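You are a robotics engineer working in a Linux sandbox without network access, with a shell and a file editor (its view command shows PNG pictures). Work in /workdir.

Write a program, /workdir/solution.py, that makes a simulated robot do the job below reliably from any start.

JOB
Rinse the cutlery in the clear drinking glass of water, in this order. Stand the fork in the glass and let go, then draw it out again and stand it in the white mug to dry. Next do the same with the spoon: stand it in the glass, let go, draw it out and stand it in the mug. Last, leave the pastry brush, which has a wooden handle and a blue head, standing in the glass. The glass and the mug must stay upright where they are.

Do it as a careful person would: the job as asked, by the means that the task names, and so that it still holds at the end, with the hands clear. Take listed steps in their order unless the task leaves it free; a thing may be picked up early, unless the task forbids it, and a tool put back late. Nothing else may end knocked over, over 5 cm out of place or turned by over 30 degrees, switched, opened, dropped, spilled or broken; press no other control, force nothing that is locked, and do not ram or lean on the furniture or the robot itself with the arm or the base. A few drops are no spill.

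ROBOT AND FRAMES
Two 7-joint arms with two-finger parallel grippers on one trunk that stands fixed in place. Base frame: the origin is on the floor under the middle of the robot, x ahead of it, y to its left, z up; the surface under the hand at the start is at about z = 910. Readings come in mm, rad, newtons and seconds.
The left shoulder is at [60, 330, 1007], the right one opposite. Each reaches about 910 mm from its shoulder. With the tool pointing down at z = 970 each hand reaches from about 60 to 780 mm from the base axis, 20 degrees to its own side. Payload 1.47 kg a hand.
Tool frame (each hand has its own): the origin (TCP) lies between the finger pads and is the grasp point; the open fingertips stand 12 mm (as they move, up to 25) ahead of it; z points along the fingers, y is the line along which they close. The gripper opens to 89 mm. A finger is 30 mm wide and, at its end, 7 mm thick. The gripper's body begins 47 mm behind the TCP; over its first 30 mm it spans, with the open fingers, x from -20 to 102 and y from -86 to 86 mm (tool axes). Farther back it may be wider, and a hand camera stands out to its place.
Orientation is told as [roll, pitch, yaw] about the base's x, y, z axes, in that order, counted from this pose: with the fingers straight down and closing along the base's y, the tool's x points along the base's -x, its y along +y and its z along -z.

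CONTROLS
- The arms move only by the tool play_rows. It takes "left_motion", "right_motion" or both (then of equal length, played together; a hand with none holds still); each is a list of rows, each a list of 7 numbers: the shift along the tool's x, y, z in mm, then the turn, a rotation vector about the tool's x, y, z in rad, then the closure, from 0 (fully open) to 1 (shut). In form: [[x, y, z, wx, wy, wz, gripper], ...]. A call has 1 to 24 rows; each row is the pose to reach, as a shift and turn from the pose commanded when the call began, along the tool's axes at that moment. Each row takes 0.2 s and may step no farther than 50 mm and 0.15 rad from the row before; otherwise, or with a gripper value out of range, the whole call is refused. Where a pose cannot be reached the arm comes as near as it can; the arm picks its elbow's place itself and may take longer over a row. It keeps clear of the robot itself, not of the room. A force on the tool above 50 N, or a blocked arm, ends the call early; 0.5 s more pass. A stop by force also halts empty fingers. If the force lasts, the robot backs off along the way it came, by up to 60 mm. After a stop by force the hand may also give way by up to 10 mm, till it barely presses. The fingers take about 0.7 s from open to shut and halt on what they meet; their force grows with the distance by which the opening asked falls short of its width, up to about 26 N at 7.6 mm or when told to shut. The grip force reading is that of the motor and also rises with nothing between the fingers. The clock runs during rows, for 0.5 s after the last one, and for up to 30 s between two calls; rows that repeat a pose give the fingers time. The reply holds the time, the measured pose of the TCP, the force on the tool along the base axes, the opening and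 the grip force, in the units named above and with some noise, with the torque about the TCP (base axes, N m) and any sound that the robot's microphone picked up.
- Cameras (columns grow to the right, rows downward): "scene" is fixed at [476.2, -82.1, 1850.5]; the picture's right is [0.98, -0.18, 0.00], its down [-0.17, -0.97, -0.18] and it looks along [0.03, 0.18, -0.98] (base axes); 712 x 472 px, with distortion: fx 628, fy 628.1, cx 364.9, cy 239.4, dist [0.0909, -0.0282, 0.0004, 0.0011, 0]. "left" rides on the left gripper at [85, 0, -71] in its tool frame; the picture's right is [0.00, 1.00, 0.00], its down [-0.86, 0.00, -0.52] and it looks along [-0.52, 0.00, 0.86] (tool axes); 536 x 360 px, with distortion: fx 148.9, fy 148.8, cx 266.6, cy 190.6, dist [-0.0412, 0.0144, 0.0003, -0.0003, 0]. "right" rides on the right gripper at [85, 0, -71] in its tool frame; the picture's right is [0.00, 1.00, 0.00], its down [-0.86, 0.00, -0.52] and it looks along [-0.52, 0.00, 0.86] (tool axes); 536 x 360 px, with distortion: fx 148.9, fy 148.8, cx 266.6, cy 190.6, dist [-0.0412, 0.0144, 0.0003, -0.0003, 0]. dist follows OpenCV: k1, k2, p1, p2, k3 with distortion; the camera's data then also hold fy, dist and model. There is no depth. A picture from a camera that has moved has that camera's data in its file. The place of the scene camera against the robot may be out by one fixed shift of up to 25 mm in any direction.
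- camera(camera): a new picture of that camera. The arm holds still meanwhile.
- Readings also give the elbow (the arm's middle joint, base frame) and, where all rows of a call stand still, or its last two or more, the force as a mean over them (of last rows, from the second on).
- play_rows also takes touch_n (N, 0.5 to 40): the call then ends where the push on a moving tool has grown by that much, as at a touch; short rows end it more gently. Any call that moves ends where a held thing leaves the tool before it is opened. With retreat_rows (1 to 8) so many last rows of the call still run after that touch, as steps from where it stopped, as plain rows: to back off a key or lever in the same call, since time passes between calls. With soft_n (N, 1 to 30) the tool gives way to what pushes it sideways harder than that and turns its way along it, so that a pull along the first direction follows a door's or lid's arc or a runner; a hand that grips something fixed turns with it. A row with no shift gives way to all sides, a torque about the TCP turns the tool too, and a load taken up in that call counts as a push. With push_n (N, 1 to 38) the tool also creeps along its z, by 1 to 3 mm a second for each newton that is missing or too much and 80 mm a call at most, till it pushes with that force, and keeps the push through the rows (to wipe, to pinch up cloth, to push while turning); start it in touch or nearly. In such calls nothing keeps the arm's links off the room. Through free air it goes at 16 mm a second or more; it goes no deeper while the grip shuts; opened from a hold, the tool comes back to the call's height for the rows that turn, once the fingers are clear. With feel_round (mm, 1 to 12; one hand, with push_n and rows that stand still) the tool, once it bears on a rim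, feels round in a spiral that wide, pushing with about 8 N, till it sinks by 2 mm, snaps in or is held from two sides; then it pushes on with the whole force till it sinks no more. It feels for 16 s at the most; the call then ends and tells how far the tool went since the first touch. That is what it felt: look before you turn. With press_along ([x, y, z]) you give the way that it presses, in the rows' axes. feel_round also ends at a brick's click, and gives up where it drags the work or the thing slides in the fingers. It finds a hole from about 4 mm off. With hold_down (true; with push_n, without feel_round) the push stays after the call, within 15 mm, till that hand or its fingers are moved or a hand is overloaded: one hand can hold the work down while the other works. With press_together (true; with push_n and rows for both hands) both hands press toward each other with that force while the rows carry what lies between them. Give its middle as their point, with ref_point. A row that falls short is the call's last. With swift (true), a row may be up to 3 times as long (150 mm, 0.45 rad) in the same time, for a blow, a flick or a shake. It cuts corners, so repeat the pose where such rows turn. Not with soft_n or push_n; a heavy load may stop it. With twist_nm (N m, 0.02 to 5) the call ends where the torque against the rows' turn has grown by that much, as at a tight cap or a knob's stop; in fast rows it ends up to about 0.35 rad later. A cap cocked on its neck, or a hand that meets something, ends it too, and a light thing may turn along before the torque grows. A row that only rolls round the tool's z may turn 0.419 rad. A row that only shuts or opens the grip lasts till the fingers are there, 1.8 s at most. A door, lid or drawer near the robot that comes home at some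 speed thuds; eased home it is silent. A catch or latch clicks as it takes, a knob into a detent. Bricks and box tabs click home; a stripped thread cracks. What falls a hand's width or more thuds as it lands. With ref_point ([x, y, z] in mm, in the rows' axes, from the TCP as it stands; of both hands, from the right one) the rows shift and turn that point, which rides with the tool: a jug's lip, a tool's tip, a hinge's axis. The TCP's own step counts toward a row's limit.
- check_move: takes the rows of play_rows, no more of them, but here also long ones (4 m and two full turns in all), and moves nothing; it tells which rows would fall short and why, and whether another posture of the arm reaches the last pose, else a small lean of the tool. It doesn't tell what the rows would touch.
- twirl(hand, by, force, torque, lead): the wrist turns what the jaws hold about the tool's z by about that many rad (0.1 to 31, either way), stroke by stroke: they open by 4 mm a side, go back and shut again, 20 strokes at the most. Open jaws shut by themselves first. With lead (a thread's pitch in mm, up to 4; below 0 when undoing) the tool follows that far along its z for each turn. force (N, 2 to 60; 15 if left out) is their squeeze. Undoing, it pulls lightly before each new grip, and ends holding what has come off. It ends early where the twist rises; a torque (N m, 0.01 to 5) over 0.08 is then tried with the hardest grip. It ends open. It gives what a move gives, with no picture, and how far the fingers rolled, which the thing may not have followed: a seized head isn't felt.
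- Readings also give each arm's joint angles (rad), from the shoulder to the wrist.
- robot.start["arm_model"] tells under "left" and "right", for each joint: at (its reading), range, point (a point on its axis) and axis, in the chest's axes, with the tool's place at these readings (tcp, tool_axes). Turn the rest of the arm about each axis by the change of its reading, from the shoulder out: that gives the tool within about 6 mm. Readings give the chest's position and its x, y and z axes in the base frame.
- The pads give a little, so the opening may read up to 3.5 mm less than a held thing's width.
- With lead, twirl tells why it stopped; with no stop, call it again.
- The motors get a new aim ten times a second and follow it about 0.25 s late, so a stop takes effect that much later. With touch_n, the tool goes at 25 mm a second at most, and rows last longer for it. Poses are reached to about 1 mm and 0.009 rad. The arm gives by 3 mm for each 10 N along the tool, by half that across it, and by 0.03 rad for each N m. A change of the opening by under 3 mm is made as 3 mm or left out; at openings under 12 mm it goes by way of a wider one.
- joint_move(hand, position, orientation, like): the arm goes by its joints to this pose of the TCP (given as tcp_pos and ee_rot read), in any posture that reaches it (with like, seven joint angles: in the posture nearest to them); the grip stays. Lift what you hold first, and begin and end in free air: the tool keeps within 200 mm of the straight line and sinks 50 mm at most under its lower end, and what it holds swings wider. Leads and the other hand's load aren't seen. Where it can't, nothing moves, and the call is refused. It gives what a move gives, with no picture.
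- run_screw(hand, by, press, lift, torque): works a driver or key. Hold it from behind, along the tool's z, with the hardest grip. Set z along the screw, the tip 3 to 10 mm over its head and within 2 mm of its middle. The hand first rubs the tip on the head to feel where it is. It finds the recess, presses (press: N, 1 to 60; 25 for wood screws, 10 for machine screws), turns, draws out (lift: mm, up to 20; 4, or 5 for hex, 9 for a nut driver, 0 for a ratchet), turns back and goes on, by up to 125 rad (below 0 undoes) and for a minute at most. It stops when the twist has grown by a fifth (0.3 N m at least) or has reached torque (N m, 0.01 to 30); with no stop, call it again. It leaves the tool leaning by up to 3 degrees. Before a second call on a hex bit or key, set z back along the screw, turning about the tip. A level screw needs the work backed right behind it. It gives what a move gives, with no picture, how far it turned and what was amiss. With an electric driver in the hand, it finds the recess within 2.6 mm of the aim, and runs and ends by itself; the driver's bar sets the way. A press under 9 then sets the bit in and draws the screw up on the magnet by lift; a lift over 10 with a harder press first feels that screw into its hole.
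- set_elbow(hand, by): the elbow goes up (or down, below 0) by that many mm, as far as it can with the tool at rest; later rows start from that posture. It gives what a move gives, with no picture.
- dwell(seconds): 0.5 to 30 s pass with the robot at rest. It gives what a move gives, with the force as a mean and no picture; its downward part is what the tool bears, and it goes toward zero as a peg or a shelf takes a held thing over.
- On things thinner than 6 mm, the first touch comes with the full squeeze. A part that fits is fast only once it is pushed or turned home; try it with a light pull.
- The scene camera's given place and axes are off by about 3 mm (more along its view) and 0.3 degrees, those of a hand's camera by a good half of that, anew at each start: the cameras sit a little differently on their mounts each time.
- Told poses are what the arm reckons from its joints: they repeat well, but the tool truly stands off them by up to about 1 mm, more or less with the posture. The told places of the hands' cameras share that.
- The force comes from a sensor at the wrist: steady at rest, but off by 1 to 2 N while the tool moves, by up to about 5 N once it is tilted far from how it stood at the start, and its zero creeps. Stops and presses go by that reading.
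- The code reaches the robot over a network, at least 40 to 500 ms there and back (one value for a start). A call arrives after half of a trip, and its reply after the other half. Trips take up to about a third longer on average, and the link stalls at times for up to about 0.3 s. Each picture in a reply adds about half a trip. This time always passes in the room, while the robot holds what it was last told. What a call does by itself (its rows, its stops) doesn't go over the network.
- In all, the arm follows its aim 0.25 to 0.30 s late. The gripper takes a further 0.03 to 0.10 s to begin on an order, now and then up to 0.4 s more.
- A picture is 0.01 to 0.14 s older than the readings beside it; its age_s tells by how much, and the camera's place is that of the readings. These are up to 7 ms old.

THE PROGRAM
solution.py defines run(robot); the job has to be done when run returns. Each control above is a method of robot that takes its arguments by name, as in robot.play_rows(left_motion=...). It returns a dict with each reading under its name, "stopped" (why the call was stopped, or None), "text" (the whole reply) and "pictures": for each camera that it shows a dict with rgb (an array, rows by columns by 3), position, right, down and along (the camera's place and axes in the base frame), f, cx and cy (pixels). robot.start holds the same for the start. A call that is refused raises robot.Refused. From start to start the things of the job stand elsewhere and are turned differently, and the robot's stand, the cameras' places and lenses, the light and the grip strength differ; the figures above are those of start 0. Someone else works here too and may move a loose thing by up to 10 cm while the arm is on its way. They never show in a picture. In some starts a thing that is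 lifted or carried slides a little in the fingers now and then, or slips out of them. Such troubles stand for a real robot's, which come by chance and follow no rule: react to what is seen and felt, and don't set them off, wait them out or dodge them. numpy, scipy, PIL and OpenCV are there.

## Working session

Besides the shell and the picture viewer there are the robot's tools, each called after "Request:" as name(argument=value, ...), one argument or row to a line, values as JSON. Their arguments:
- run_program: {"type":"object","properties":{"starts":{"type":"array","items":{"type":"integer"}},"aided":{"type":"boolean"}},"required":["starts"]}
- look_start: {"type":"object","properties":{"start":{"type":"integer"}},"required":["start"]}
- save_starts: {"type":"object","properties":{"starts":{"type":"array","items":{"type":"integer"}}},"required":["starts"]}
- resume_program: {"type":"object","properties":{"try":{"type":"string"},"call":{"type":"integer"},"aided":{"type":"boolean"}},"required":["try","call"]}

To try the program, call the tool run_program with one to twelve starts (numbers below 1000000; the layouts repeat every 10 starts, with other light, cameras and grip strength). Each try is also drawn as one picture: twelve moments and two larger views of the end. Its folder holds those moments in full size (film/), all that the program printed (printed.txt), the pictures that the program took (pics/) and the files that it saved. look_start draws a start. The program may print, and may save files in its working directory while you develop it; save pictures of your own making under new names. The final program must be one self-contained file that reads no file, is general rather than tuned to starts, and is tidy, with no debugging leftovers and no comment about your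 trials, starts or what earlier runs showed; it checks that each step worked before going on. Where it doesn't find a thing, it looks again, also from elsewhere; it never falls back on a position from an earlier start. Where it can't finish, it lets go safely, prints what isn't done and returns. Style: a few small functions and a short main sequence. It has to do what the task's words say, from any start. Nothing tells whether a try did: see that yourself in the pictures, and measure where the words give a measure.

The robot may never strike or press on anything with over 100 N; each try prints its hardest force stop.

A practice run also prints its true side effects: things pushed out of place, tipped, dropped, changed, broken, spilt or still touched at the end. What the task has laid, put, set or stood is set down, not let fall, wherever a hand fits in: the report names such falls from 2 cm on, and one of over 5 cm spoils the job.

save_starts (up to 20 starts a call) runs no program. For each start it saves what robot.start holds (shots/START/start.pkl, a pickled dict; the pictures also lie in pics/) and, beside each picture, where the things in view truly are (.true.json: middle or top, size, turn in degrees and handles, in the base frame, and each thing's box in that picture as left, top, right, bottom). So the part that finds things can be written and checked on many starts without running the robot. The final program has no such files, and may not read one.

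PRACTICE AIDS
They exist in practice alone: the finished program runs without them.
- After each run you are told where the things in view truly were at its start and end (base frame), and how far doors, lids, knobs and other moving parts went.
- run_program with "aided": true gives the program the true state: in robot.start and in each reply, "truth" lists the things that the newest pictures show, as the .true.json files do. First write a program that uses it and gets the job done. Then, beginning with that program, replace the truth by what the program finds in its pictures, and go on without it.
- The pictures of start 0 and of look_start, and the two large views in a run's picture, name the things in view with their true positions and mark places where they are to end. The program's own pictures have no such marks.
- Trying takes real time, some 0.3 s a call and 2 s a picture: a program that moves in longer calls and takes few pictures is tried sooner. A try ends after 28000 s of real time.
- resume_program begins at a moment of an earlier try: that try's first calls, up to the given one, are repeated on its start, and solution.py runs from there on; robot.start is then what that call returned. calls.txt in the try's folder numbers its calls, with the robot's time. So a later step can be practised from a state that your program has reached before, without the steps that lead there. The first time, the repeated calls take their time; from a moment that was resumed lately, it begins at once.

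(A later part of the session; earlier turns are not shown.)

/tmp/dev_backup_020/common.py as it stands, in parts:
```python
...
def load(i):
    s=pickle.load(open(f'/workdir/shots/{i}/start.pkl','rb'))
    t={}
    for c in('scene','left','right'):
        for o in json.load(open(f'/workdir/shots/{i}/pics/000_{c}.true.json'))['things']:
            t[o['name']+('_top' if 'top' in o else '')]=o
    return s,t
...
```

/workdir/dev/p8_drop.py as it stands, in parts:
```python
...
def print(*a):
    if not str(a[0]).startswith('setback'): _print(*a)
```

Request:
run_program(
  starts=[120,121,122,123,124,125,126,127,128,129],
  aided=true,
)

```text
start 120: the program ran to its end; ended at 1297 s after 537 calls; force stops 0; side effects: none; picture: runs/023_start120/film.png
truly, at the start (base frame, mm): fork middle [658.0, 54.0, 921.0], turned -171.0 degrees; tumbler top [635.0, 186.0, 922.0], turned -119.0 degrees; mug top [820.0, 17.0, 917.0], turned -78.0 degrees; spoon middle [478.0, 136.0, 919.0], turned -63.0 degrees; pastry brush middle [480.0, -100.0, 916.0], turned -45.0 degrees; tumbler middle [635.0, 186.0, 956.0], turned -119.0 degrees; dish cloth middle [525.0, -318.0, 914.0], its own corners [[405.0, -213.0, 916.0], [420.0, -438.0, 913.0], [646.0, -419.0, 913.0], [630.0, -204.0, 913.0]], 99% lying open
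truly, at the end (base frame, mm): fork middle [807.0, 18.0, 1005.0], turned -7.0 degrees; mug top [822.0, 16.0, 917.0], turned -80.0 degrees; spoon middle [791.0, 22.0, 997.0], turned -10.0 degrees; pastry brush middle [607.0, 208.0, 1010.0], turned -39.0 degrees; tumbler middle [635.0, 186.0, 956.0], turned -119.0 degrees; mug middle [826.0, -1.0, 957.0], turned -80.0 degrees; tap spout middle [850.0, 502.0, 1182.0], turned to 0.0 degrees (shut 0.0, open 60.0); dish cloth middle [525.0, -318.0, 914.0], its own corners [[405.0, -213.0, 916.0], [420.0, -438.0, 913.0], [646.0, -419.0, 913.0], [630.0, -204.0, 913.0]], 99% lying open
truly, parts that move: kettle switch turns from 0 (shut) to 14 (open) degrees: 0 at the start, 0 to 0 on the way, 0 at the end; kettle lid turns from 0 (shut) to 82 (open) degrees: -0 at the start, -0 to -0 on the way, -0 at the end; top sink unit drawer slides from 0 (shut) to 475 (open) mm: 0 at the start, 0 to 0 on the way, 0 at the end; second sink unit drawer slides from 0 (shut) to 475 (open) mm: 0 at the start, 0 to 0 on the way, 0 at the end; tap spout turns from 0 (shut) to 60 (open) degrees: 0 at the start, 0 to 0 on the way, 0 at the end; tap lever turns from 0 (shut) to 40 (open) degrees: 0 at the start, 0 to 0 on the way, 0 at the end

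start 121: the program ran to its end; ended at 662 s after 322 calls; force stops 0; side effects: none; picture: runs/023_start121/film.png
truly, at the start (base frame, mm): fork middle [483.0, 56.0, 921.0], turned -94.0 degrees; tumbler top [558.0, 123.0, 922.0], turned -97.0 degrees; mug top [579.0, -134.0, 917.0], turned 18.0 degrees; spoon middle [390.0, 50.0, 919.0], turned -78.0 degrees; pastry brush middle [430.0, -150.0, 916.0], turned -45.0 degrees; tumbler middle [558.0, 123.0, 956.0], turned -97.0 degrees; mug middle [596.0, -129.0, 957.0], turned 18.0 degrees; dish cloth middle [475.0, -368.0, 914.0], its own corners [[355.0, -263.0, 916.0], [370.0, -488.0, 913.0], [596.0, -469.0, 913.0], [580.0, -255.0, 913.0]], 99% lying open; kettle switch middle [633.0, -354.0, 948.0], turned to 0.0 degrees (shut 0.0, open 14.0); kettle lid middle [743.0, -358.0, 1125.0], turned to -0.0 degrees (shut 0.0, open 82.0); top sink unit drawer middle [574.0, -278.0, 787.0], slid to 0.0 (shut 0.0, open 475.0)
truly, at the end (base frame, mm): fork middle [554.0, -123.0, 999.0], turned -12.0 degrees; tumbler top [558.0, 123.0, 922.0], turned -98.0 degrees; mug top [579.0, -134.0, 917.0], turned 18.0 degrees; spoon middle [577.0, -107.0, 994.0], turned -75.0 degrees; pastry brush middle [534.0, 152.0, 1010.0], turned -50.0 degrees; tumbler middle [558.0, 123.0, 956.0], turned -98.0 degrees; mug middle [596.0, -129.0, 957.0], turned 18.0 degrees; tap spout middle [800.0, 452.0, 1182.0], turned to 0.0 degrees (shut 0.0, open 60.0); dish cloth middle [475.0, -368.0, 914.0], its own corners [[355.0, -263.0, 916.0], [370.0, -488.0, 913.0], [596.0, -469.0, 913.0], [580.0, -255.0, 913.0]], 99% lying open; kettle switch middle [633.0, -354.0, 948.0], turned to 0.0 degrees (shut 0.0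, open 14.0)
truly, parts that move: kettle switch turns from 0 (shut) to 14 (open) degrees: 0 at the start, 0 to 0 on the way, 0 at the end; kettle lid turns from 0 (shut) to 82 (open) degrees: -0 at the start, -0 to -0 on the way, -0 at the end; top sink unit drawer slides from 0 (shut) to 475 (open) mm: 0 at the start, 0 to 0 on the way, 0 at the end; tap spout turns from 0 (shut) to 60 (open) degrees: 0 at the start, 0 to 0 on the way, 0 at the end; tap lever turns from 0 (shut) to 40 (open) degrees: 0 at the start, 0 to 0 on the way, 0 at the end

start 122: the program ran to its end; ended at 744 s after 316 calls; force stops 0; side effects: drawer fork on the floor; picture: runs/023_start122/film.png
truly, at the start (base frame, mm): fork middle [514.0, 184.0, 921.0], turned 55.0 degrees; tumbler top [672.0, 132.0, 922.0], turned -114.0 degrees; spoon middle [400.0, 140.0, 919.0], turned -90.0 degrees; pastry brush middle [413.0, -59.0, 916.0], turned 11.0 degrees; mug middle [611.0, -23.0, 957.0], turned 116.0 degrees; dish cloth middle [475.0, -268.0, 914.0], its own corners [[355.0, -163.0, 916.0], [370.0, -388.0, 913.0], [596.0, -369.0, 913.0], [580.0, -155.0, 913.0]], 99% lying open; tumbler middle [672.0, 132.0, 956.0], turned -114.0 degrees
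truly, at the end (base frame, mm): fork middle [258.0, 10.0, 45.0], turned -177.0 degrees; spoon middle [610.0, -12.0, 994.0], turned -69.0 degrees; pastry brush middle [649.0, 159.0, 1010.0], turned -49.0 degrees; mug middle [611.0, -23.0, 957.0], turned 116.0 degrees; tumbler middle [672.0, 132.0, 956.0], turned -114.0 degrees; kettle lid middle [743.0, -258.0, 1125.0], turned to -0.0 degrees (shut 0.0, open 82.0); kettle switch middle [633.0, -254.0, 948.0], turned to 0.0 degrees (shut 0.0, open 14.0); kettle middle [728.0, -282.0, 1024.0], turned -120.0 degrees; dish cloth middle [475.0, -268.0, 914.0], its own corners [[355.0, -163.0, 916.0], [370.0, -388.0, 913.0], [596.0, -369.0, 913.0], [580.0, -155.0, 913.0]], 99% lying open; tap spout middle [800.0, 552.0, 1182.0], turned to 0.0 degrees (shut 0.0, open 60.0); kettle base middle [744.0, -255.0, 921.0], turned -120.0 degrees; kettle base plug middle [931.0, -170.0, 1090.0], turned -90.0 degrees; tap lever middle [878.0, 492.0, 982.0], turned to 0.0 degrees (shut 0.0, open 40.0); top sink unit drawer middle [574.0, -178.0, 787.0], slid to 0.0 (shut 0.0, open 475.0); kettle base cord middle [889.0, -202.0, 950.0]
truly, parts that move: kettle switch turns from 0 (shut) to 14 (open) degrees: 0 at the start, 0 to 0 on the way, 0 at the end; top sink unit drawer slides from 0 (shut) to 475 (open) mm: 0 at the start, 0 to 0 on the way, 0 at the end; kettle lid turns from 0 (shut) to 82 (open) degrees: -0 at the start, -0 to -0 on the way, -0 at the end; tap spout turns from 0 (shut) to 60 (open) degrees: 0 at the start, 0 to 0 on the way, 0 at the end; tap lever turns from 0 (shut) to 40 (open) degrees: 0 at the start, 0 to 0 on the way, 0 at the end; second sink unit drawer slides from 0 (shut) to 475 (open) mm: 0 at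 the start, 0 to 0 on the way, 0 at the end
not done fork

start 123: the program ran to its end; ended at 565 s after 287 calls; force stops 0; side effects: brush on the floor; picture: runs/023_start123/film.png
truly, at the start (base frame, mm): fork middle [527.0, 226.0, 922.0], turned -140.0 degrees; tumbler top [862.0, 98.0, 922.0], turned 116.0 degrees; spoon middle [390.0, 245.0, 919.0], turned -78.0 degrees; pastry brush middle [400.0, -72.0, 916.0], turned 30.0 degrees; mug middle [600.0, -39.0, 957.0], turned -55.0 degrees; dish cloth middle [475.0, -268.0, 914.0], its own corners [[355.0, -163.0, 916.0], [370.0, -388.0, 913.0], [596.0, -369.0, 913.0], [580.0, -155.0, 913.0]], 99% lying open; kettle switch middle [633.0, -254.0, 948.0], turned to 0.0 degrees (shut 0.0, open 14.0); kettle lid middle [743.0, -258.0, 1125.0], turned to -0.0 degrees (shut 0.0, open 82.0); top sink unit drawer middle [574.0, -178.0, 787.0], slid to 0.0 (shut 0.0, open 475.0); kettle middle [728.0, -282.0, 1024.0], turned -120.0 degrees
truly, at the end (base frame, mm): fork middle [563.0, -18.0, 999.0], turned -8.0 degrees; tumbler top [862.0, 98.0, 922.0], turned 116.0 degrees; mug top [590.0, -24.0, 917.0], turned -55.0 degrees; spoon middle [588.0, 4.0, 995.0], turned -77.0 degrees; dish cloth middle [475.0, -268.0, 914.0], its own corners [[355.0, -163.0, 916.0], [370.0, -388.0, 913.0], [596.0, -369.0, 913.0], [580.0, -155.0, 913.0]], 99% lying open; kettle switch middle [633.0, -254.0, 948.0], turned to 0.0 degrees (shut 0.0, open 14.0)
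truly, parts that move: kettle switch turns from 0 (shut) to 14 (open) degrees: 0 at the start, 0 to 0 on the way, 0 at the end; kettle lid turns from 0 (shut) to 82 (open) degrees: -0 at the start, -0 to -0 on the way, -0 at the end; top sink unit drawer slides from 0 (shut) to 475 (open) mm: 0 at the start, 0 to 0 on the way, 0 at the end; tap spout turns from 0 (shut) to 60 (open) degrees: 0 at the start, 0 to 0 on the way, 0 at the end; tap lever turns from 0 (shut) to 40 (open) degrees: 0 at the start, 0 to 0 on the way, 0 at the end
not done pastry brush

start 124: the program ran to its end; ended at 857 s after 378 calls; force stops 0; side effects: spoon on the floor; picture: runs/023_start124/film.png
truly, at the start (base frame, mm): fork middle [447.0, 174.0, 921.0], turned 64.0 degrees; tumbler top [683.0, 142.0, 922.0], turned -24.0 degrees; mug top [578.0, -37.0, 917.0], turned 63.0 degrees; spoon middle [300.0, 155.0, 919.0], turned 89.0 degrees; pastry brush middle [365.0, -63.0, 916.0], turned -33.0 degrees; dish cloth middle [425.0, -268.0, 914.0], its own corners [[305.0, -163.0, 916.0], [320.0, -388.0, 913.0], [546.0, -369.0, 913.0], [530.0, -155.0, 913.0]], 99% lying open; mug middle [586.0, -21.0, 957.0], turned 63.0 degrees; kettle switch middle [583.0, -254.0, 948.0], turned to 0.0 degrees (shut 0.0, open 14.0); kettle lid middle [693.0, -258.0, 1125.0], turned to -0.0 degrees (shut 0.0, open 82.0); kettle middle [678.0, -282.0, 1024.0], turned -120.0 degrees; top sink unit drawer middle [524.0, -178.0, 787.0], slid to 0.0 (shut 0.0, open 475.0); kettle base middle [694.0, -255.0, 921.0], turned -120.0 degrees; tumbler middle [683.0, 142.0, 956.0], turned -24.0 degrees
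truly, at the end (base frame, mm): fork middle [552.0, -32.0, 998.0], turned -10.0 degrees; mug top [578.0, -37.0, 917.0], turned 63.0 degrees; pastry brush middle [655.0, 165.0, 1010.0], turned -41.0 degrees; tumbler middle [683.0, 142.0, 956.0], turned -24.0 degrees; mug middle [586.0, -21.0, 957.0], turned 63.0 degrees; tap spout middle [750.0, 552.0, 1182.0], turned to 0.0 degrees (shut 0.0, open 60.0); tap lever middle [828.0, 492.0, 982.0], turned to 0.0 degrees (shut 0.0, open 40.0); kettle switch middle [583.0, -254.0, 948.0], turned to 0.0 degrees (shut 0.0, open 14.0); kettle lid middle [693.0, -258.0, 1125.0], turned to -0.0 degrees (shut 0.0, open 82.0); kettle base middle [694.0, -255.0, 921.0], turned -120.0 degrees; kettle middle [678.0, -282.0, 1024.0], turned -120.0 degrees; kettle base plug middle [881.0, -170.0, 1090.0], turned -90.0 degrees; kettle base cord middle [839.0, -202.0, 950.0]; dish cloth middle [425.0, -268.0, 914.0], its own corners [[305.0, -163.0, 916.0], [320.0, -388.0, 913.0], [546.0, -369.0, 913.0], [530.0, -155.0, 913.0]], 99% lying open
truly, parts that move: kettle switch turns from 0 (shut) to 14 (open) degrees: 0 at the start, 0 to 0 on the way, 0 at the end; kettle lid turns from 0 (shut) to 82 (open) degrees: -0 at the start, -0 to -0 on the way, -0 at the end; top sink unit drawer slides from 0 (shut) to 475 (open) mm: 0 at the start, 0 to 0 on the way, 0 at the end; right wall cupboard door turns from 0 (shut) to 108 (open) degrees: 0 at the start, 0 to 0 on the way, 0 at the end; second sink unit drawer slides from 0 (shut) to 475 (open) mm: 0 at the start, 0 to 0 on the way, 0 at the end; tap spout turns from 0 (shut) to 60 (open) degrees: 0 at the start, 0 to 0 on the way, 0 at the end; tap lever turns from 0 (shut) to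 40 (open) degrees: 0 at the start, 0 to 0 on the way, 0 at the end
not done spoon

start 125: the program ran to its end; ended at 1447 s after 657 calls; force stops 0; side effects: none; picture: runs/023_start125/film.png
truly, at the start (base frame, mm): fork middle [611.0, 218.0, 921.0], turned 26.0 degrees; tumbler top [759.0, -8.0, 922.0], turned 146.0 degrees; mug top [627.0, 40.0, 917.0], turned 92.0 degrees; spoon middle [413.0, 216.0, 920.0], turned -133.0 degrees; pastry brush middle [436.0, 4.0, 916.0], turned -1.0 degrees; dish cloth middle [475.0, -268.0, 914.0], its own corners [[355.0, -163.0, 916.0], [370.0, -388.0, 913.0], [596.0, -369.0, 913.0], [580.0, -154.0, 913.0]], 99% lying open; kettle switch middle [633.0, -254.0, 948.0], turned to 0.0 degrees (shut 0.0, open 14.0); mug middle [626.0, 58.0, 957.0], turned 92.0 degrees; kettle lid middle [743.0, -258.0, 1125.0], turned to -0.0 degrees (shut 0.0, open 82.0); top sink unit drawer middle [575.0, -178.0, 787.0], slid to 0.0 (shut 0.0, open 475.0); kettle middle [728.0, -282.0, 1024.0], turned -120.0 degrees; tumbler middle [759.0, -8.0, 956.0], turned 146.0 degrees
truly, at the end (base frame, mm): fork middle [600.0, 48.0, 1000.0], turned -3.0 degrees; tumbler top [759.0, -8.0, 922.0], turned 146.0 degrees; mug top [627.0, 40.0, 917.0], turned 92.0 degrees; spoon middle [614.0, 63.0, 992.0], turned -57.0 degrees; pastry brush middle [741.0, 23.0, 1010.0], turned -61.0 degrees; mug middle [626.0, 58.0, 957.0], turned 92.0 degrees; tumbler middle [759.0, -8.0, 956.0], turned 146.0 degrees; kettle lid middle [743.0, -258.0, 1125.0], turned to -0.0 degrees (shut 0.0, open 82.0); kettle switch middle [633.0, -254.0, 948.0], turned to 0.0 degrees (shut 0.0, open 14.0); kettle middle [728.0, -282.0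, 1024.0], turned -120.0 degrees; kettle base middle [744.0, -254.0, 921.0], turned -120.0 degrees; kettle base plug middle [931.0, -170.0, 1090.0], turned -90.0 degrees; kettle base cord middle [889.0, -202.0, 950.0]; top sink unit drawer middle [575.0, -178.0, 787.0], slid to 0.0 (shut 0.0, open 475.0); dish cloth middle [475.0, -268.0, 914.0], its own corners [[355.0, -163.0, 916.0], [370.0, -388.0, 913.0], [596.0, -369.0, 913.0], [580.0, -154.0, 913.0]], 99% lying open; tap lever middle [878.0, 492.0, 982.0], turned to 0.0 degrees (shut 0.0, open 40.0)
truly, parts that move: kettle switch turns from 0 (shut) to 14 (open) degrees: 0 at the start, 0 to 0 on the way, 0 at the end; kettle lid turns from 0 (shut) to 82 (open) degrees: -0 at the start, -0 to -0 on the way, -0 at the end; top sink unit drawer slides from 0 (shut) to 475 (open) mm: 0 at the start, 0 to 0 on the way, 0 at the end; tap lever turns from 0 (shut) to 40 (open) degrees: 0 at the start, 0 to 0 on the way, 0 at the end; second sink unit drawer slides from 0 (shut) to 475 (open) mm: 0 at the start, 0 to 0 on the way, 0 at the end; tap spout turns from 0 (shut) to 60 (open) degrees: 0 at the start, 0 to 0 on the way, 0 at the end

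start 126: the program ran to its end; ended at 693 s after 370 calls; force stops 0; side effects: none; picture: runs/023_start126/film.png
truly, at the start (base frame, mm): fork middle [500.0, 111.0, 921.0], turned -68.0 degrees; tumbler top [818.0, 139.0, 922.0], turned 16.0 degrees; mug top [713.0, -82.0, 917.0], turned -104.0 degrees; spoon middle [360.0, 169.0, 919.0], turned 81.0 degrees; pastry brush middle [432.0, -57.0, 916.0], turned 175.0 degrees; dish cloth middle [475.0, -318.0, 914.0], its own corners [[355.0, -213.0, 916.0], [370.0, -438.0, 913.0], [596.0, -419.0, 913.0], [580.0, -205.0, 913.0]], 99% lying open; mug middle [709.0, -99.0, 957.0], turned -104.0 degrees; kettle switch middle [633.0, -304.0, 948.0], turned to 0.0 degrees (shut 0.0, open 14.0); kettle lid middle [743.0, -308.0, 1125.0], turned to -0.0 degrees (shut 0.0, open 82.0)
truly, at the end (base frame, mm): fork middle [700.0, -58.0, 999.0], turned -69.0 degrees; mug top [713.0, -82.0, 917.0], turned -104.0 degrees; spoon middle [689.0, -79.0, 995.0], turned -9.0 degrees; pastry brush middle [787.0, 157.0, 1010.0], turned -31.0 degrees; tumbler middle [818.0, 139.0, 956.0], turned 16.0 degrees; mug middle [709.0, -99.0, 957.0], turned -104.0 degrees; tap spout middle [800.0, 502.0, 1182.0], turned to 0.0 degrees (shut 0.0, open 60.0); tap lever middle [878.0, 442.0, 982.0], turned to 0.0 degrees (shut 0.0, open 40.0); kettle base plug middle [931.0, -220.0, 1090.0], turned -90.0 degrees; kettle base cord middle [889.0, -252.0, 950.0]; kettle lid middle [743.0, -308.0, 1125.0], turned to -0.0 degrees (shut 0.0, open 82.0); kettle switch middle [633.0, -304.0, 948.0], turned to 0.0 degrees (shut 0.0, open 14.0); kettle base middle [744.0, -305.0, 921.0], turned -120.0 degrees
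truly, parts that move: kettle switch turns from 0 (shut) to 14 (open) degrees: 0 at the start, 0 to 0 on the way, 0 at the end; kettle lid turns from 0 (shut) to 82 (open) degrees: -0 at the start, -0 to -0 on the way, -0 at the end; top sink unit drawer slides from 0 (shut) to 475 (open) mm: 0 at the start, 0 to 0 on the way, 0 at the end; second sink unit drawer slides from 0 (shut) to 475 (open) mm: 0 at the start, 0 to 0 on the way, 0 at the end; tap spout turns from 0 (shut) to 60 (open) degrees: 0 at the start, 0 to 0 on the way, 0 at the end; tap lever turns from 0 (shut) to 40 (open) degrees: 0 at the start, 0 to 0 on the way, 0 at the end

start 127: the program ran to its end; ended at 966 s after 428 calls; force stops 0; side effects: none; picture: runs/023_start127/film.png
truly, at the start (base frame, mm): fork middle [489.0, 170.0, 921.0], turned -91.0 degrees; tumbler top [809.0, 189.0, 922.0], turned 136.0 degrees; mug top [771.0, -18.0, 917.0], turned 65.0 degrees; spoon middle [365.0, 106.0, 919.0], turned 74.0 degrees; pastry brush middle [523.0, -45.0, 916.0], turned 169.0 degrees; dish cloth middle [475.0, -268.0, 914.0], its own corners [[355.0, -163.0, 916.0], [370.0, -388.0, 913.0], [596.0, -369.0, 913.0], [580.0, -154.0, 913.0]], 99% lying open; kettle switch middle [633.0, -254.0, 948.0], turned to 0.0 degrees (shut 0.0, open 14.0); kettle lid middle [743.0, -258.0, 1125.0], turned to -0.0 degrees (shut 0.0, open 82.0); kettle middle [728.0, -282.0, 1024.0], turned -120.0 degrees; top sink unit drawer middle [575.0, -178.0, 787.0], slid to 0.0 (shut 0.0, open 475.0)
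truly, at the end (base frame, mm): fork middle [745.0, -8.0, 999.0], turned -12.0 degrees; mug top [771.0, -18.0, 917.0], turned 65.0 degrees; spoon middle [757.0, 6.0, 994.0], turned -61.0 degrees; pastry brush middle [773.0, 181.0, 1010.0], turned 12.0 degrees; mug middle [779.0, -2.0, 957.0], turned 65.0 degrees; tumbler middle [809.0, 189.0, 956.0], turned 136.0 degrees; kettle lid middle [743.0, -258.0, 1125.0], turned to -0.0 degrees (shut 0.0, open 82.0); kettle switch middle [633.0, -254.0, 948.0], turned to 0.0 degrees (shut 0.0, open 14.0); kettle base plug middle [931.0, -170.0, 1090.0], turned -90.0 degrees; kettle middle [728.0, -282.0, 1024.0], turned -120.0 degrees; kettle base middle [744.0, -254.0, 921.0], turned -120.0 degrees; kettle base cord middle [889.0, -202.0, 950.0]; dish cloth middle [475.0, -268.0, 914.0], its own corners [[355.0, -163.0, 916.0], [370.0, -388.0, 913.0], [596.0, -369.0, 913.0], [580.0, -154.0, 913.0]], 99% lying open; tap lever middle [878.0, 492.0, 982.0], turned to 0.0 degrees (shut 0.0, open 40.0); tap spout middle [800.0, 552.0, 1182.0], turned to 0.0 degrees (shut 0.0, open 60.0)
truly, parts that move: kettle switch turns from 0 (shut) to 14 (open) degrees: 0 at the start, 0 to 0 on the way, 0 at the end; kettle lid turns from 0 (shut) to 82 (open) degrees: -0 at the start, -0 to -0 on the way, -0 at the end; top sink unit drawer slides from 0 (shut) to 475 (open) mm: 0 at the start, 0 to 0 on the way, 0 at the end; second sink unit drawer slides from 0 (shut) to 475 (open) mm: 0 at the start, 0 to 0 on the way, 0 at the end; tap spout turns from 0 (shut) to 60 (open) degrees: 0 at the start, 0 to 0 on the way, 0 at the end; tap lever turns from 0 (shut) to 40 (open) degrees: 0 at the start, 0 to 0 on the way, 0 at the end

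start 128: the program ran to its end; ended at 966 s after 431 calls; force stops 0; side effects: none; picture: runs/023_start128/film.png
truly, at the start (base frame, mm): fork middle [629.0, 144.0, 921.0], turned -177.0 degrees; tumbler top [821.0, 144.0, 922.0], turned 133.0 degrees; mug top [755.0, -57.0, 917.0], turned 174.0 degrees; spoon middle [467.0, 23.0, 919.0], turned -160.0 degrees; pastry brush middle [518.0, -99.0, 916.0], turned -157.0 degrees; dish cloth middle [525.0, -318.0, 914.0], its own corners [[405.0, -213.0, 916.0], [420.0, -438.0, 913.0], [646.0, -419.0, 913.0], [630.0, -205.0, 913.0]], 99% lying open
truly, at the end (base frame, mm): fork middle [739.0, -34.0, 999.0], turned -53.0 degrees; tumbler top [821.0, 144.0, 922.0], turned 133.0 degrees; mug top [758.0, -53.0, 917.0], turned -180.0 degrees; spoon middle [733.0, -52.0, 996.0], turned -1.0 degrees; pastry brush middle [790.0, 163.0, 1011.0], turned -32.0 degrees; tumbler middle [821.0, 144.0, 956.0], turned 133.0 degrees; mug middle [740.0, -53.0, 957.0], turned -180.0 degrees; tap spout middle [850.0, 502.0, 1182.0], turned to 0.0 degrees (shut 0.0, open 60.0); tap lever middle [928.0, 442.0, 982.0], turned to 0.0 degrees (shut 0.0, open 40.0); kettle base plug middle [981.0, -220.0, 1090.0], turned -90.0 degrees; kettle switch middle [683.0, -304.0, 948.0], turned to 0.0 degrees (shut 0.0, open 14.0)
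truly, parts that move: kettle switch turns from 0 (shut) to 14 (open) degrees: 0 at the start, 0 to 0 on the way, 0 at the end; top sink unit drawer slides from 0 (shut) to 475 (open) mm: 0 at the start, 0 to 0 on the way, 0 at the end; kettle lid turns from 0 (shut) to 82 (open) degrees: -0 at the start, -0 to -0 on the way, -0 at the end; tap lever turns from 0 (shut) to 40 (open) degrees: 0 at the start, 0 to 0 on the way, 0 at the end; tap spout turns from 0 (shut) to 60 (open) degrees: 0 at the start, 0 to 0 on the way, 0 at the end; second sink unit drawer slides from 0 (shut) to 475 (open) mm: 0 at the start, 0 to 0 on the way, 0 at the end

start 129: the program ran to its end; ended at 802 s after 406 calls; force stops 0; side effects: none; picture: runs/023_start129/film.png
truly, at the start (base frame, mm): fork middle [491.0, 150.0, 921.0], turned 98.0 degrees; tumbler top [635.0, 173.0, 922.0], turned 131.0 degrees; mug top [800.0, -76.0, 917.0], turned 89.0 degrees; spoon middle [407.0, 167.0, 919.0], turned 99.0 degrees; pastry brush middle [515.0, -31.0, 916.0], turned 147.0 degrees; tumbler middle [635.0, 173.0, 956.0], turned 131.0 degrees; dish cloth middle [475.0, -268.0, 914.0], its own corners [[355.0, -163.0, 916.0], [370.0, -388.0, 913.0], [596.0, -369.0, 913.0], [580.0, -155.0, 913.0]], 99% lying open; kettle switch middle [633.0, -254.0, 948.0], turned to 0.0 degrees (shut 0.0, open 14.0); kettle lid middle [743.0, -258.0, 1125.0], turned to -0.0 degrees (shut 0.0, open 82.0)
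truly, at the end (base frame, mm): fork middle [783.0, -70.0, 1001.0], turned -45.0 degrees; mug top [812.0, -81.0, 917.0], turned 92.0 degrees; spoon middle [787.0, -79.0, 994.0], turned -2.0 degrees; pastry brush middle [605.0, 191.0, 1010.0], turned -31.0 degrees; tumbler middle [635.0, 173.0, 956.0], turned 131.0 degrees; mug middle [811.0, -63.0, 957.0], turned 92.0 degrees; kettle switch middle [633.0, -254.0, 948.0], turned to 0.0 degrees (shut 0.0, open 14.0); kettle lid middle [743.0, -258.0, 1125.0], turned to -0.0 degrees (shut 0.0, open 82.0); dish cloth middle [475.0, -268.0, 914.0], its own corners [[355.0, -163.0, 916.0], [370.0, -388.0, 913.0], [596.0, -369.0, 913.0], [580.0, -155.0, 913.0]], 99% lying open; kettle middle [728.0, -282.0, 1024.0], turned -120.0 degrees; kettle base middle [744.0, -255.0, 921.0], turned -120.0 degrees; tap spout middle [800.0, 552.0, 1182.0], turned to 0.0 degrees (shut 0.0, open 60.0); kettle base plug middle [931.0, -170.0, 1090.0], turned -90.0 degrees; kettle base cord middle [889.0, -202.0, 950.0]
truly, parts that move: kettle switch turns from 0 (shut) to 14 (open) degrees: 0 at the start, 0 to 0 on the way, 0 at the end; kettle lid turns from 0 (shut) to 82 (open) degrees: -0 at the start, -0 to -0 on the way, -0 at the end; tap spout turns from 0 (shut) to 60 (open) degrees: 0 at the start, 0 to 0 on the way, 0 at the end; tap lever turns from 0 (shut) to 40 (open) degrees: 0 at the start, 0 to 0 on the way, 0 at the end
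```

```bash
cd /workdir/dev; python ev.py '023_*' | sed 's/ right \[/[/; s/pastry //; s/\. / /g' | cut -c1-330
```

```text
== 023_start120 0 not done[ g0.56 take@1 w7.9] 
  fork[ 622 46 1050.] call 36  [s0/0/z921 g0.54 take@-2 w8.4] 
  fork[ 624 54 1046.] call 68  [s0/0/z921 g0.54 take@-2 w8.4] [s0/0/z921 g0.55 take@-2 w8.4] 
  fork[ 601 34 1062.] call 133  [s0/0/z921 g0.54 take@-2 w8.4] 
  fork[ 618 61 1047.] call 164  [s0/0/z921 g0.56 take@1 w7.9] [ g0.59 take@5 w7.6] 
  spoon[ 481 131 1044.] call 273  [s0/14/z919 g0.57 take@5 w7.6] 
  spoon[ 481 136 1044.] call 304  [s0/4/z919 g0.59 take@8 w7.6] !way into mug is not clear; !way into mug is not clear; [ g0.81 take@0 w21.1] 
  brush[ 474 -32 1078.] call 432  [s0/0/z916 g0.85 take@-0 w21.1] 
  brush[ 482 13 1043.] call 459  [s0/0/z916 g0.84 take@-1 w21.1] 
== 023_start121 0 not done[ g0.56 take@-2 w8.5] [ g0.54 take@5 w7.6] 
  spoon[ 482 15 1100.] call 109  [s0/2/z920 g0.51 take@48 w38.9] [ g0.81 take@-12 w19.1] 
  brush[ 482 -7 1145.] call 203  [s0/1/z917 g0.73 take@-40 w17.7] lay_down [s0/0/z916 g0.81 take@-12 w19.1] 
  brush[ 471 9 1056.] call 247  [s0/179/z915 g0.82 take@1 w22.1] HOLD#34[0.55,0.55] HOLD#37[0.54,0.54] 
== 023_start122 1 not done[ g0.47 take@-8 w8.0] 
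  fork[ 446 29 1092.] call 38  miss#7 miss#7 miss#8 miss#8 miss#9 BAD#10(291,-92,-87) !right arm has no clear way; miss#11 !is not where it was; miss#12 miss#12 miss#13 miss#14 miss#15 miss#15 miss#16 miss#16 miss#17 miss#18 !is not to be seen; [ g0.58 take@5 w7.6] [ g0.75 take@0 w21.6] 
  brush[ 464 -44 1111.] call 214  BAD#32(10,3,2) [s0/90/z925 g0.67 take@-0 w8.8] 
  brush[ 466 -27 1043.] call 240  [s0/0/z916 g0.81 take@-1 w21.6] 
== 023_start123 1 not done[ g0.52 take@1 w7.9] [ g0.49 take@8 w7.6] 
  spoon[ 392 238 1046.] call 121  miss#19 [s0/0/z919 g0.50 take@8 w7.9] 
  spoon[ 450 148 1071.] call 152  [s0/14/z919 g0.54 take@8 w7.6] [ g0.77 take@-11 w19.4] 
  brush[ 452 -26 1130.] call 251  miss#34 miss#34 miss#35 miss#35 miss#36 miss#37 miss#38 miss#38 miss#39 miss#40 !is not to be seen; 
== 023_start124 1 not done[ g0.46 take@-5 w8.1] 
  fork[ 445 170 1045.] call 36  miss#7 [s0/0/z921 g0.49 take@-6 w8.1] 
  fork[ 471 60 1100.] call 72  [s0/0/z921 g0.58 take@-8 w8.4] [ g0.54 take@7 w5.5] !right arm fell short; 
  spoon[ 350 97 1085.] call 177  miss#24 miss#24 miss#25 miss#25 miss#26 miss#27 miss#28 miss#28 miss#29 BAD#30(-376,264,-148) miss#31 !is not where it was; miss#32 miss#32 miss#33 miss#33 miss#34 miss#35 miss#36 miss#36 miss#37 miss#38 !is not to be seen; [ g0.76 take@-40 w16.8] lay_down 
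  brush[ 430 101 1068.] call 268  [s0/179/z915 g0.83 take@-0 w21.5] 
  brush[ 426 100 1045.] call 298  [s0/179/z915 g0.82 take@-1 w21.2] HOLD#47[0.48,0.49] HOLD#50[0.64,0.64] 
== 023_start125 0 not done[ g0.51 take@-22 w8.8] miss#7 [s0/0/z921 g0.47 take@-23 w8.8] 
  fork[ 587 205 1051.] call 65  BAD#11(-10,0,0) [s0/0/z921 g0.50 take@-63 w0.0] !right hand missed fork; BAD#13(-13,0,0) [s0/0/z921 g0.50 take@-10 w8.5] 
  fork[ 510 51 1098.] call 117  [s0/0/z921 g0.51 take@-8 w8.5] 
  fork[ 482 0 1057.] call 147  [s0/2/z925 g0.42 take@-40 w10.0] lay_down [s0/0/z921 g0.56 take@-5 w8.5] 
  fork[ 450 129 1071.] call 192  [s0/6/z927 g0.50 take@31 w23.5] [s0/7/z928 g0.50 take@29 w22.8] [s0/6/z927 g0.54 take@30 w23.2] HOLD#33[0.33,0.26] !left hand missed fork; !has slid in right hand; [ g0.41 take@7 w7.5] 
  spoon[ 460 113 1099.] call 387  BAD#47(-9,-2,2) [s0/14/z919 g0.54 take@8 w8.5] 
  spoon[ 475 136 1073.] call 414  [s0/4/z919 g0.50 take@8 w7.5] 
  spoon[ 494 17 1085.] call 455  BAD#53(12,-2,1) BAD#54(10,-2,1) [s0/14/z925 g0.42 take@-40 w10.8] lay_down [s0/17/z919 g0.52 take@6 w7.5] [ g0.82 take@0 w21.2] 
  brush[ 437 4 1043.] call 570  miss#67 [s0/0/z916 g0.84 take@0 w21.5] 
== 023_start126 0 not doneBAD#5(-9,0,0) [ g0.51 take@-5 w8.4] 
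  fork[ 504 24 1072.] call 37  [s0/0/z921 g0.54 take@-5 w8.4] [ g0.51 take@6 w7.1] 
  spoon[ 369 176 1044.] call 137  miss#20 [s0/14/z919 g0.54 take@6 w7.6] 
  spoon[ 503 -13 1052.] call 171  [s1/177/z920 g0.52 take@6 w8.0] 
  spoon[ 488 30 1071.] call 211  [s0/177/z920 g0.55 take@6 w7.6] [ g0.84 take@-1 w21.2] 
== 023_start127 0 not done[ g0.57 take@-2 w8.4] 
  fork[ 536 84 1046.] call 32  [s0/0/z921 g0.57 take@-2 w8.8] 
  fork[ 539 123 1047.] call 64  [s0/0/z921 g0.56 take@-2 w8.4] [ g0.50 take@5 w7.6] 
  spoon[ 368 110 1045.] call 170  miss#21 miss#21 miss#22 miss#22 [s0/14/z919 g0.55 take@5 w7.1] 
  spoon[ 366 106 1048.] call 205  [s0/14/z919 g0.56 take@5 w7.1] seek_in [ g0.82 take@-1 w21.1] 
  brush[ 485 -12 1065.] call 321  [s0/90/z925 g0.64 take@-0 w8.8] 
  brush[ 524 44 1043.] call 349  [s0/90/z925 g0.66 take@-1 w8.8] HOLD#46[0.5,0.5] HOLD#49[0.72,0.71] 
== 023_start128 0 not done[ g0.54 take@1 w7.6] 
  fork[ 628 141 1051.] call 35  [s0/0/z921 g0.55 take@1 w7.6] 
  fork[ 640 136 1051.] call 67  [s1/0/z921 g0.59 take@14 w7.3] 
  fork[ 544 52 1064.] call 99  [s0/0/z921 g0.47 take@-18 w9.2] miss#24 !is not where it was; [ g0.50 take@5 w7.3] 
  spoon[ 520 37 1053.] call 218  [s0/4/z919 g0.58 take@15 w6.7] 
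  spoon[ 507 66 1044.] call 246  [s0/4/z919 g0.49 take@2 w7.6] [ g0.81 take@-0 w21.6] 
  brush[ 502 26 1000.] call 353  [s0/0/z916 g0.81 take@-0 w21.6] 
== 023_start129 0 not done[ g0.57 take@-8 w8.2] 
  fork[ 492 143 1047.] call 47  miss#9 [s0/0/z921 g0.50 take@-8 w9.0] 
  fork[ 483 -3 1112.] call 83  [s1/174/z913 g0.47 take@-3 w8.6] [ g0.54 take@5 w7.4] 
  spoon[ 495 20 1046.] call 183  [s0/14/z919 g0.50 take@4 w7.0] seek_in [ g0.86 take@-1 w20.7] 
  brush[ 492 -11 1062.] call 310  [s0/179/z915 g0.80 take@1 w21.4] 
  brush[ 472 -12 1077.] call 338  [s0/0/z916 g0.82 take@-1 w21.4] 
```

```bash
cd /workdir/runs; echo 129; awk '/^stand.*mug/{n++} n==2' 023_start129/debug.txt | head -32 | cut -c1-200 | grep -v "find mug"; echo 124; grep -B7 -A3 "fell short" 023_start124/debug.txt | cut -c1-200; echo 125; grep -A42 "DROP fork right \[ 450" 023_start125/debug.txt | grep -v "find \(glass\|mug\|spoon\|pastry\)\|    go" | cut -c1-170
```

```text
129
stand ['left', 'mug'] call 235 t 488
    NO ROUTE left
    go right 0 of 2 [ 310. -330. 1190.] q [-0.3 -1.  -0.   2.2  0.3  1.5 -0.8] calls 6 cpu 0.3
    go left 201 of 264 [ 541.  -77. 1188.] q [ 1.   0.1 -0.1  1.7 -1.1  0.9  1.5] calls 15 cpu 1.0
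    go right 265 of 432 [ 496. -174. 1082.] q [-0.  -0.6  0.3  2.7  2.5  0.5 -2.4] calls 5 cpu 0.5
    hold left spoon 31 grade [0.65, 0.5] w 12.1 eye [-123. -125. -123.] change [[-7.0, -5.0], [-6.0, -7.0]] err [[-3.0, -3.0, -5.0], [-3.0, -1.0, -5.0]] prior err [[4.0, -3.0, 0.0], [4.0, -0.0, 3.0]]
    touch left {'step': 0.8, 'touch': 2.5} left [ 0.   0.4 26.4] [-0.8 -0.8  0.5]
    standing spoon 34 20 grade 0.20 heading -0 -> 19 err (array([[ 2., -8., -5.]]), -4)
seek_in ['', 'spoon'] call 270 t 545
    go right 0 of 2 [ 310. -330. 1190.] q [-0.3 -1.  -0.   2.2  0.3  1.5 -0.8] calls 6 cpu 0.3
    go left 2 of 3 [ 670.  -80. 1076.] q [ 1.   0.4 -0.3  1.6 -1.4  0.6  1.8] calls 3 cpu 0.3
    take left 12.1 [-1.1 -1.4 -0.4] at -79
pick ['', 'pastry brush'] call 284 t 566
    go left 0 of 2 [ 310.  330. 1190.] q [-0.3 -1.  -0.   2.2  0.3  1.5 -0.8] calls 6 cpu 0.2
    go right 1 of 300 [ 517.  -30. 1055.] q [ 0.6  0.2  0.   1.5  0.   1.4 -2. ] calls 6 cpu 0.7
    go right 1 of 300 [ 517.  -30. 1055.] q [ 0.6  0.2  0.   1.5  0.   1.4 -2. ] calls 1 cpu 0.5
    find glass [36] 28 True grade 0.77 rivals [0.37] [628. 169.] err [-7. -4.] cpu 0.1
    find pastry brush [36] 125 True grade 0.86 rivals [0.4, 0.37, 0.41, 0.4] [515. -33.] err (array([-1.,  1.]), 0) cpu 1.3
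    touch right {'step': 0.8, 'touch': 3} left [ 0.4 -0.2  4.4] [-0.4  0.   0.7]
    take right 20.7 [-0.4 -0.5  4. ] at -1
hand_over ['right', 'left'] call 304 t 602
DROP pastry brush right [ 492.  -11. 1062.] call 310 t 0
  TROUBLE the pastry brush slipped out call 311
seek ['', 'pastry brush'] call 313 t 618
    go right 1 of 2 [ 310. -330. 1190.] q [-0.3 -0.9 -0.   2.2  0.4  1.6 -1.1] calls 5 cpu 0.3
124
    go right 1 of 300 [ 308.  159. 1055.] q [ 1.1  0.2 -0.   1.5  0.   1.4 -0.4] calls 1 cpu 0.5
    find glass [23] 28 False grade 0.02 rivals []  err  cpu 0.1
    find mug [23] 28 True grade 0.71 rivals [0.17] [576. -33.] err [-2.  4.] cpu 0.1
    find pastry brush [23] 28 False grade 0.48 rivals []  err  cpu 0.1
    find spoon [23] 125 True grade 0.54 rivals [0.41, 0.41, 0.4, 0.48] [305. 156.] err (array([ 1., -5.]), 0) cpu 1.4
    touch right {'step': 0.8, 'touch': 3} left [-0.   0.8 10.7] [-0.4 -0.3  1.1]
    take right 5.5 [ 1.5 -0.4 11. ] at 7
  TROUBLE the right arm fell short call 174
hand_over ['right', 'left'] call 174 t 368
DROP spoon right [ 350.   97. 1085.] call 177 t 0
  TROUBLE the spoon slipped out call 178
125
DROP fork right [ 450.  129. 1071.] call 192 t 0
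  TROUBLE the fork slipped out call 193
seek ['', 'fork'] call 195 t 503
    side 0 truth [409.0, 161.0, 927.0] tilt 6 fresh True
    find fork [23] 300 True grade 0.53 rivals [0.4, 0.51] [411. 175.] err (array([-6., 13.]), -2) cpu 23.1
pick ['', 'fork'] call 203 t 514
    side 0 truth [409.0, 161.0, 927.0] tilt 6 fresh True
    find fork [24] 125 True grade 0.51 rivals [0.34, 0.73] [405. 162.] err (array([-4., -1.]), 0) cpu 2.3
    side 0 truth [409.0, 161.0, 927.0] tilt 6 fresh True
    find fork [25] 125 True grade 0.50 rivals [0.36, 0.74] [406. 163.] err (array([-4.,  0.]), -1) cpu 2.9
    touch right {'step': 0.8, 'touch': 3} left [ 0.7 -0.4  4.9] [-0.3 -0.3  0.2]
    take right 23.5 [0.  0.1 2.3] at 31
  TROUBLE the fork slipped out call 220
seek ['', 'fork'] call 222 t 579
    side 0 truth [406.0, 178.0, 928.0] tilt 7 fresh True
    find fork [26] 300 True grade 0.47 rivals [0.38, 0.51] [406. 194.] err (array([-4., 16.]), -2) cpu 23.7
pick ['', 'fork'] call 231 t 589
    side 0 truth [406.0, 178.0, 928.0] tilt 7 fresh True
    find fork [27] 125 True grade 0.52 rivals [0.38, 0.85] [401. 179.] err (array([-5., -0.]), 1) cpu 2.3
```

```bash
cd /workdir/dev; cat > t33.py <<'EOF'
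# when did the vessels move?
from data import *
import sys
for pat in sys.argv[1:]:
  for d in sorted(glob.glob('/workdir/runs/'+pat)):
    L=pickle.load(open(d+'/log.pkl','rb')); out=[]
    for name in ('mug','tumbler'):
        last=None
        for n,l in enumerate(L):
            if name+'_top' not in l['fresh']: continue
            p=np.array(l['truth'][name+'_top']['top'][:2])
            if last is not None and np.linalg.norm(p-last[1])>2.9: out.append('%s #%d(%s)->#%d(%s) %s'%(name,last[0],L[last[0]]['step'],n,l['step'],p-last[1]))
            last=n,p
    if out: print(d[-12:],*out)
EOF
python t33.py '019_*' '021_*' '022_*' '023_*'; awk '/^stand.*mug/{n++} n>=1' /workdir/runs/023_start129/debug.txt | grep "refind\|standing\|hold left" | head -10 | cut -c1-200; grep -B6 "way into" /workdir/runs/023_start120/debug.txt | cut -c1-220
```

```text
/019_start94 mug #37(stand)->#41(pick) [ 1. -3.]
/019_start99 mug #46(stand)->#54(hand_over) [ 2. -5.]
023_start128 mug #35(stand)->#36(stand) [0. 4.] mug #37(stand)->#38(stand) [3. 0.]
023_start129 mug #16(stand)->#23(pick) [ 1. -3.] mug #31(stand)->#32(stand) [ 6. -1.] mug #33(stand)->#34(stand) [ 5. -1.]
    hold left fork 18 grade [0.49, 0.39] w 11.3 eye [-52. 183. -56.] change [[8.0, 4.0], [8.0, 7.0]] err [[5.0, -1.0, 1.0], [5.0, -0.0, 3.0]] prior err [[-3.0, -1.0, -3.0], [-3.0, -0.0, -3.0]]
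    refind mug [0.73, 0.66] moved 8 err [-1.  1.]
    refind mug [0.72, 0.55] moved 2 err [ 0. -0.]
    refind mug [0.73, 0.68] moved 1 err [ 1. -1.]
    standing fork 21 20 grade 0.28 heading -60 -> -61 err (array([[-1., -0., -1.]]), -60)
    hold left spoon 31 grade [0.65, 0.5] w 12.1 eye [-123. -125. -123.] change [[-7.0, -5.0], [-6.0, -7.0]] err [[-3.0, -3.0, -5.0], [-3.0, -1.0, -5.0]] prior err [[4.0, -3.0, 0.0], [4.0, -0.0, 3.0]]
    refind mug [0.73, 0.72] moved 4 err [4. 3.]
    refind mug [0.56, 0.52] moved 4 err [1. 1.]
    refind mug [0.5, 0.71] moved 6 err [2. 0.]
    standing spoon 34 20 grade 0.20 heading -0 -> 19 err (array([[ 2., -8., -5.]]), -4)
stand ['left', 'mug'] call 359 t 913
    go left 103 of 264 [ 652.  209. 1196.] q [-0.  -0.   0.1  1.8  0.9  0.9 -1.3] calls 3 cpu 0.7
    go right 289 of 432 [ 650.   39. 1045.] q [ 0.4  0.3  0.1  1.9  2.4  0.5 -2.5] calls 3 cpu 0.4
    hold left spoon 36 grade [0.46, 0.26] w 12.0 eye [   8. -165.   69.] change [[-1.0, 2.0], [-1.0, 0.0]] err [[3.0, -1.0, -1.0], [2.0, -1.0, 1.0]] prior err [[3.0, -1.0, -2.0], [3.0, -1.0, 1.0]]
    find mug [36] 125 True grade 0.74 rivals [0.24] [818.  19.] err [-2.  2.] cpu 0.1
    refind mug [0.74, 0.75] moved 10 err [-2.  1.]
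  TROUBLE the way into the mug is not clear call 369
stand ['left', 'mug'] call 369 t 927
    go left 191 of 264 [ 650.  218. 1187.] q [-0.1 -0.   0.   1.9  1.1  0.9 -1.5] calls 1 cpu 0.4
    go right 293 of 432 [ 635.    8. 1061.] q [ 0.5  0.2 -0.   2.   2.3  0.6 -2.5] calls 3 cpu 0.4
    hold left spoon 39 grade [0.46, 0.26] w 12.0 eye [   2. -202.   88.] change [[-0.0, -0.0], [-0.0, 1.0]] err [[2.0, -0.0, -1.0], [2.0, -0.0, 1.0]] prior err [[2.0, -0.0, -0.0], [2.0, -0.0, -0.0]]
    find mug [39] 125 True grade 0.75 rivals [0.29] [817.  19.] err [-3.  2.] cpu 0.1
    refind mug [0.75, 0.74] moved 1 err [-3.  2.]
  TROUBLE the way into the mug is not clear call 377
```

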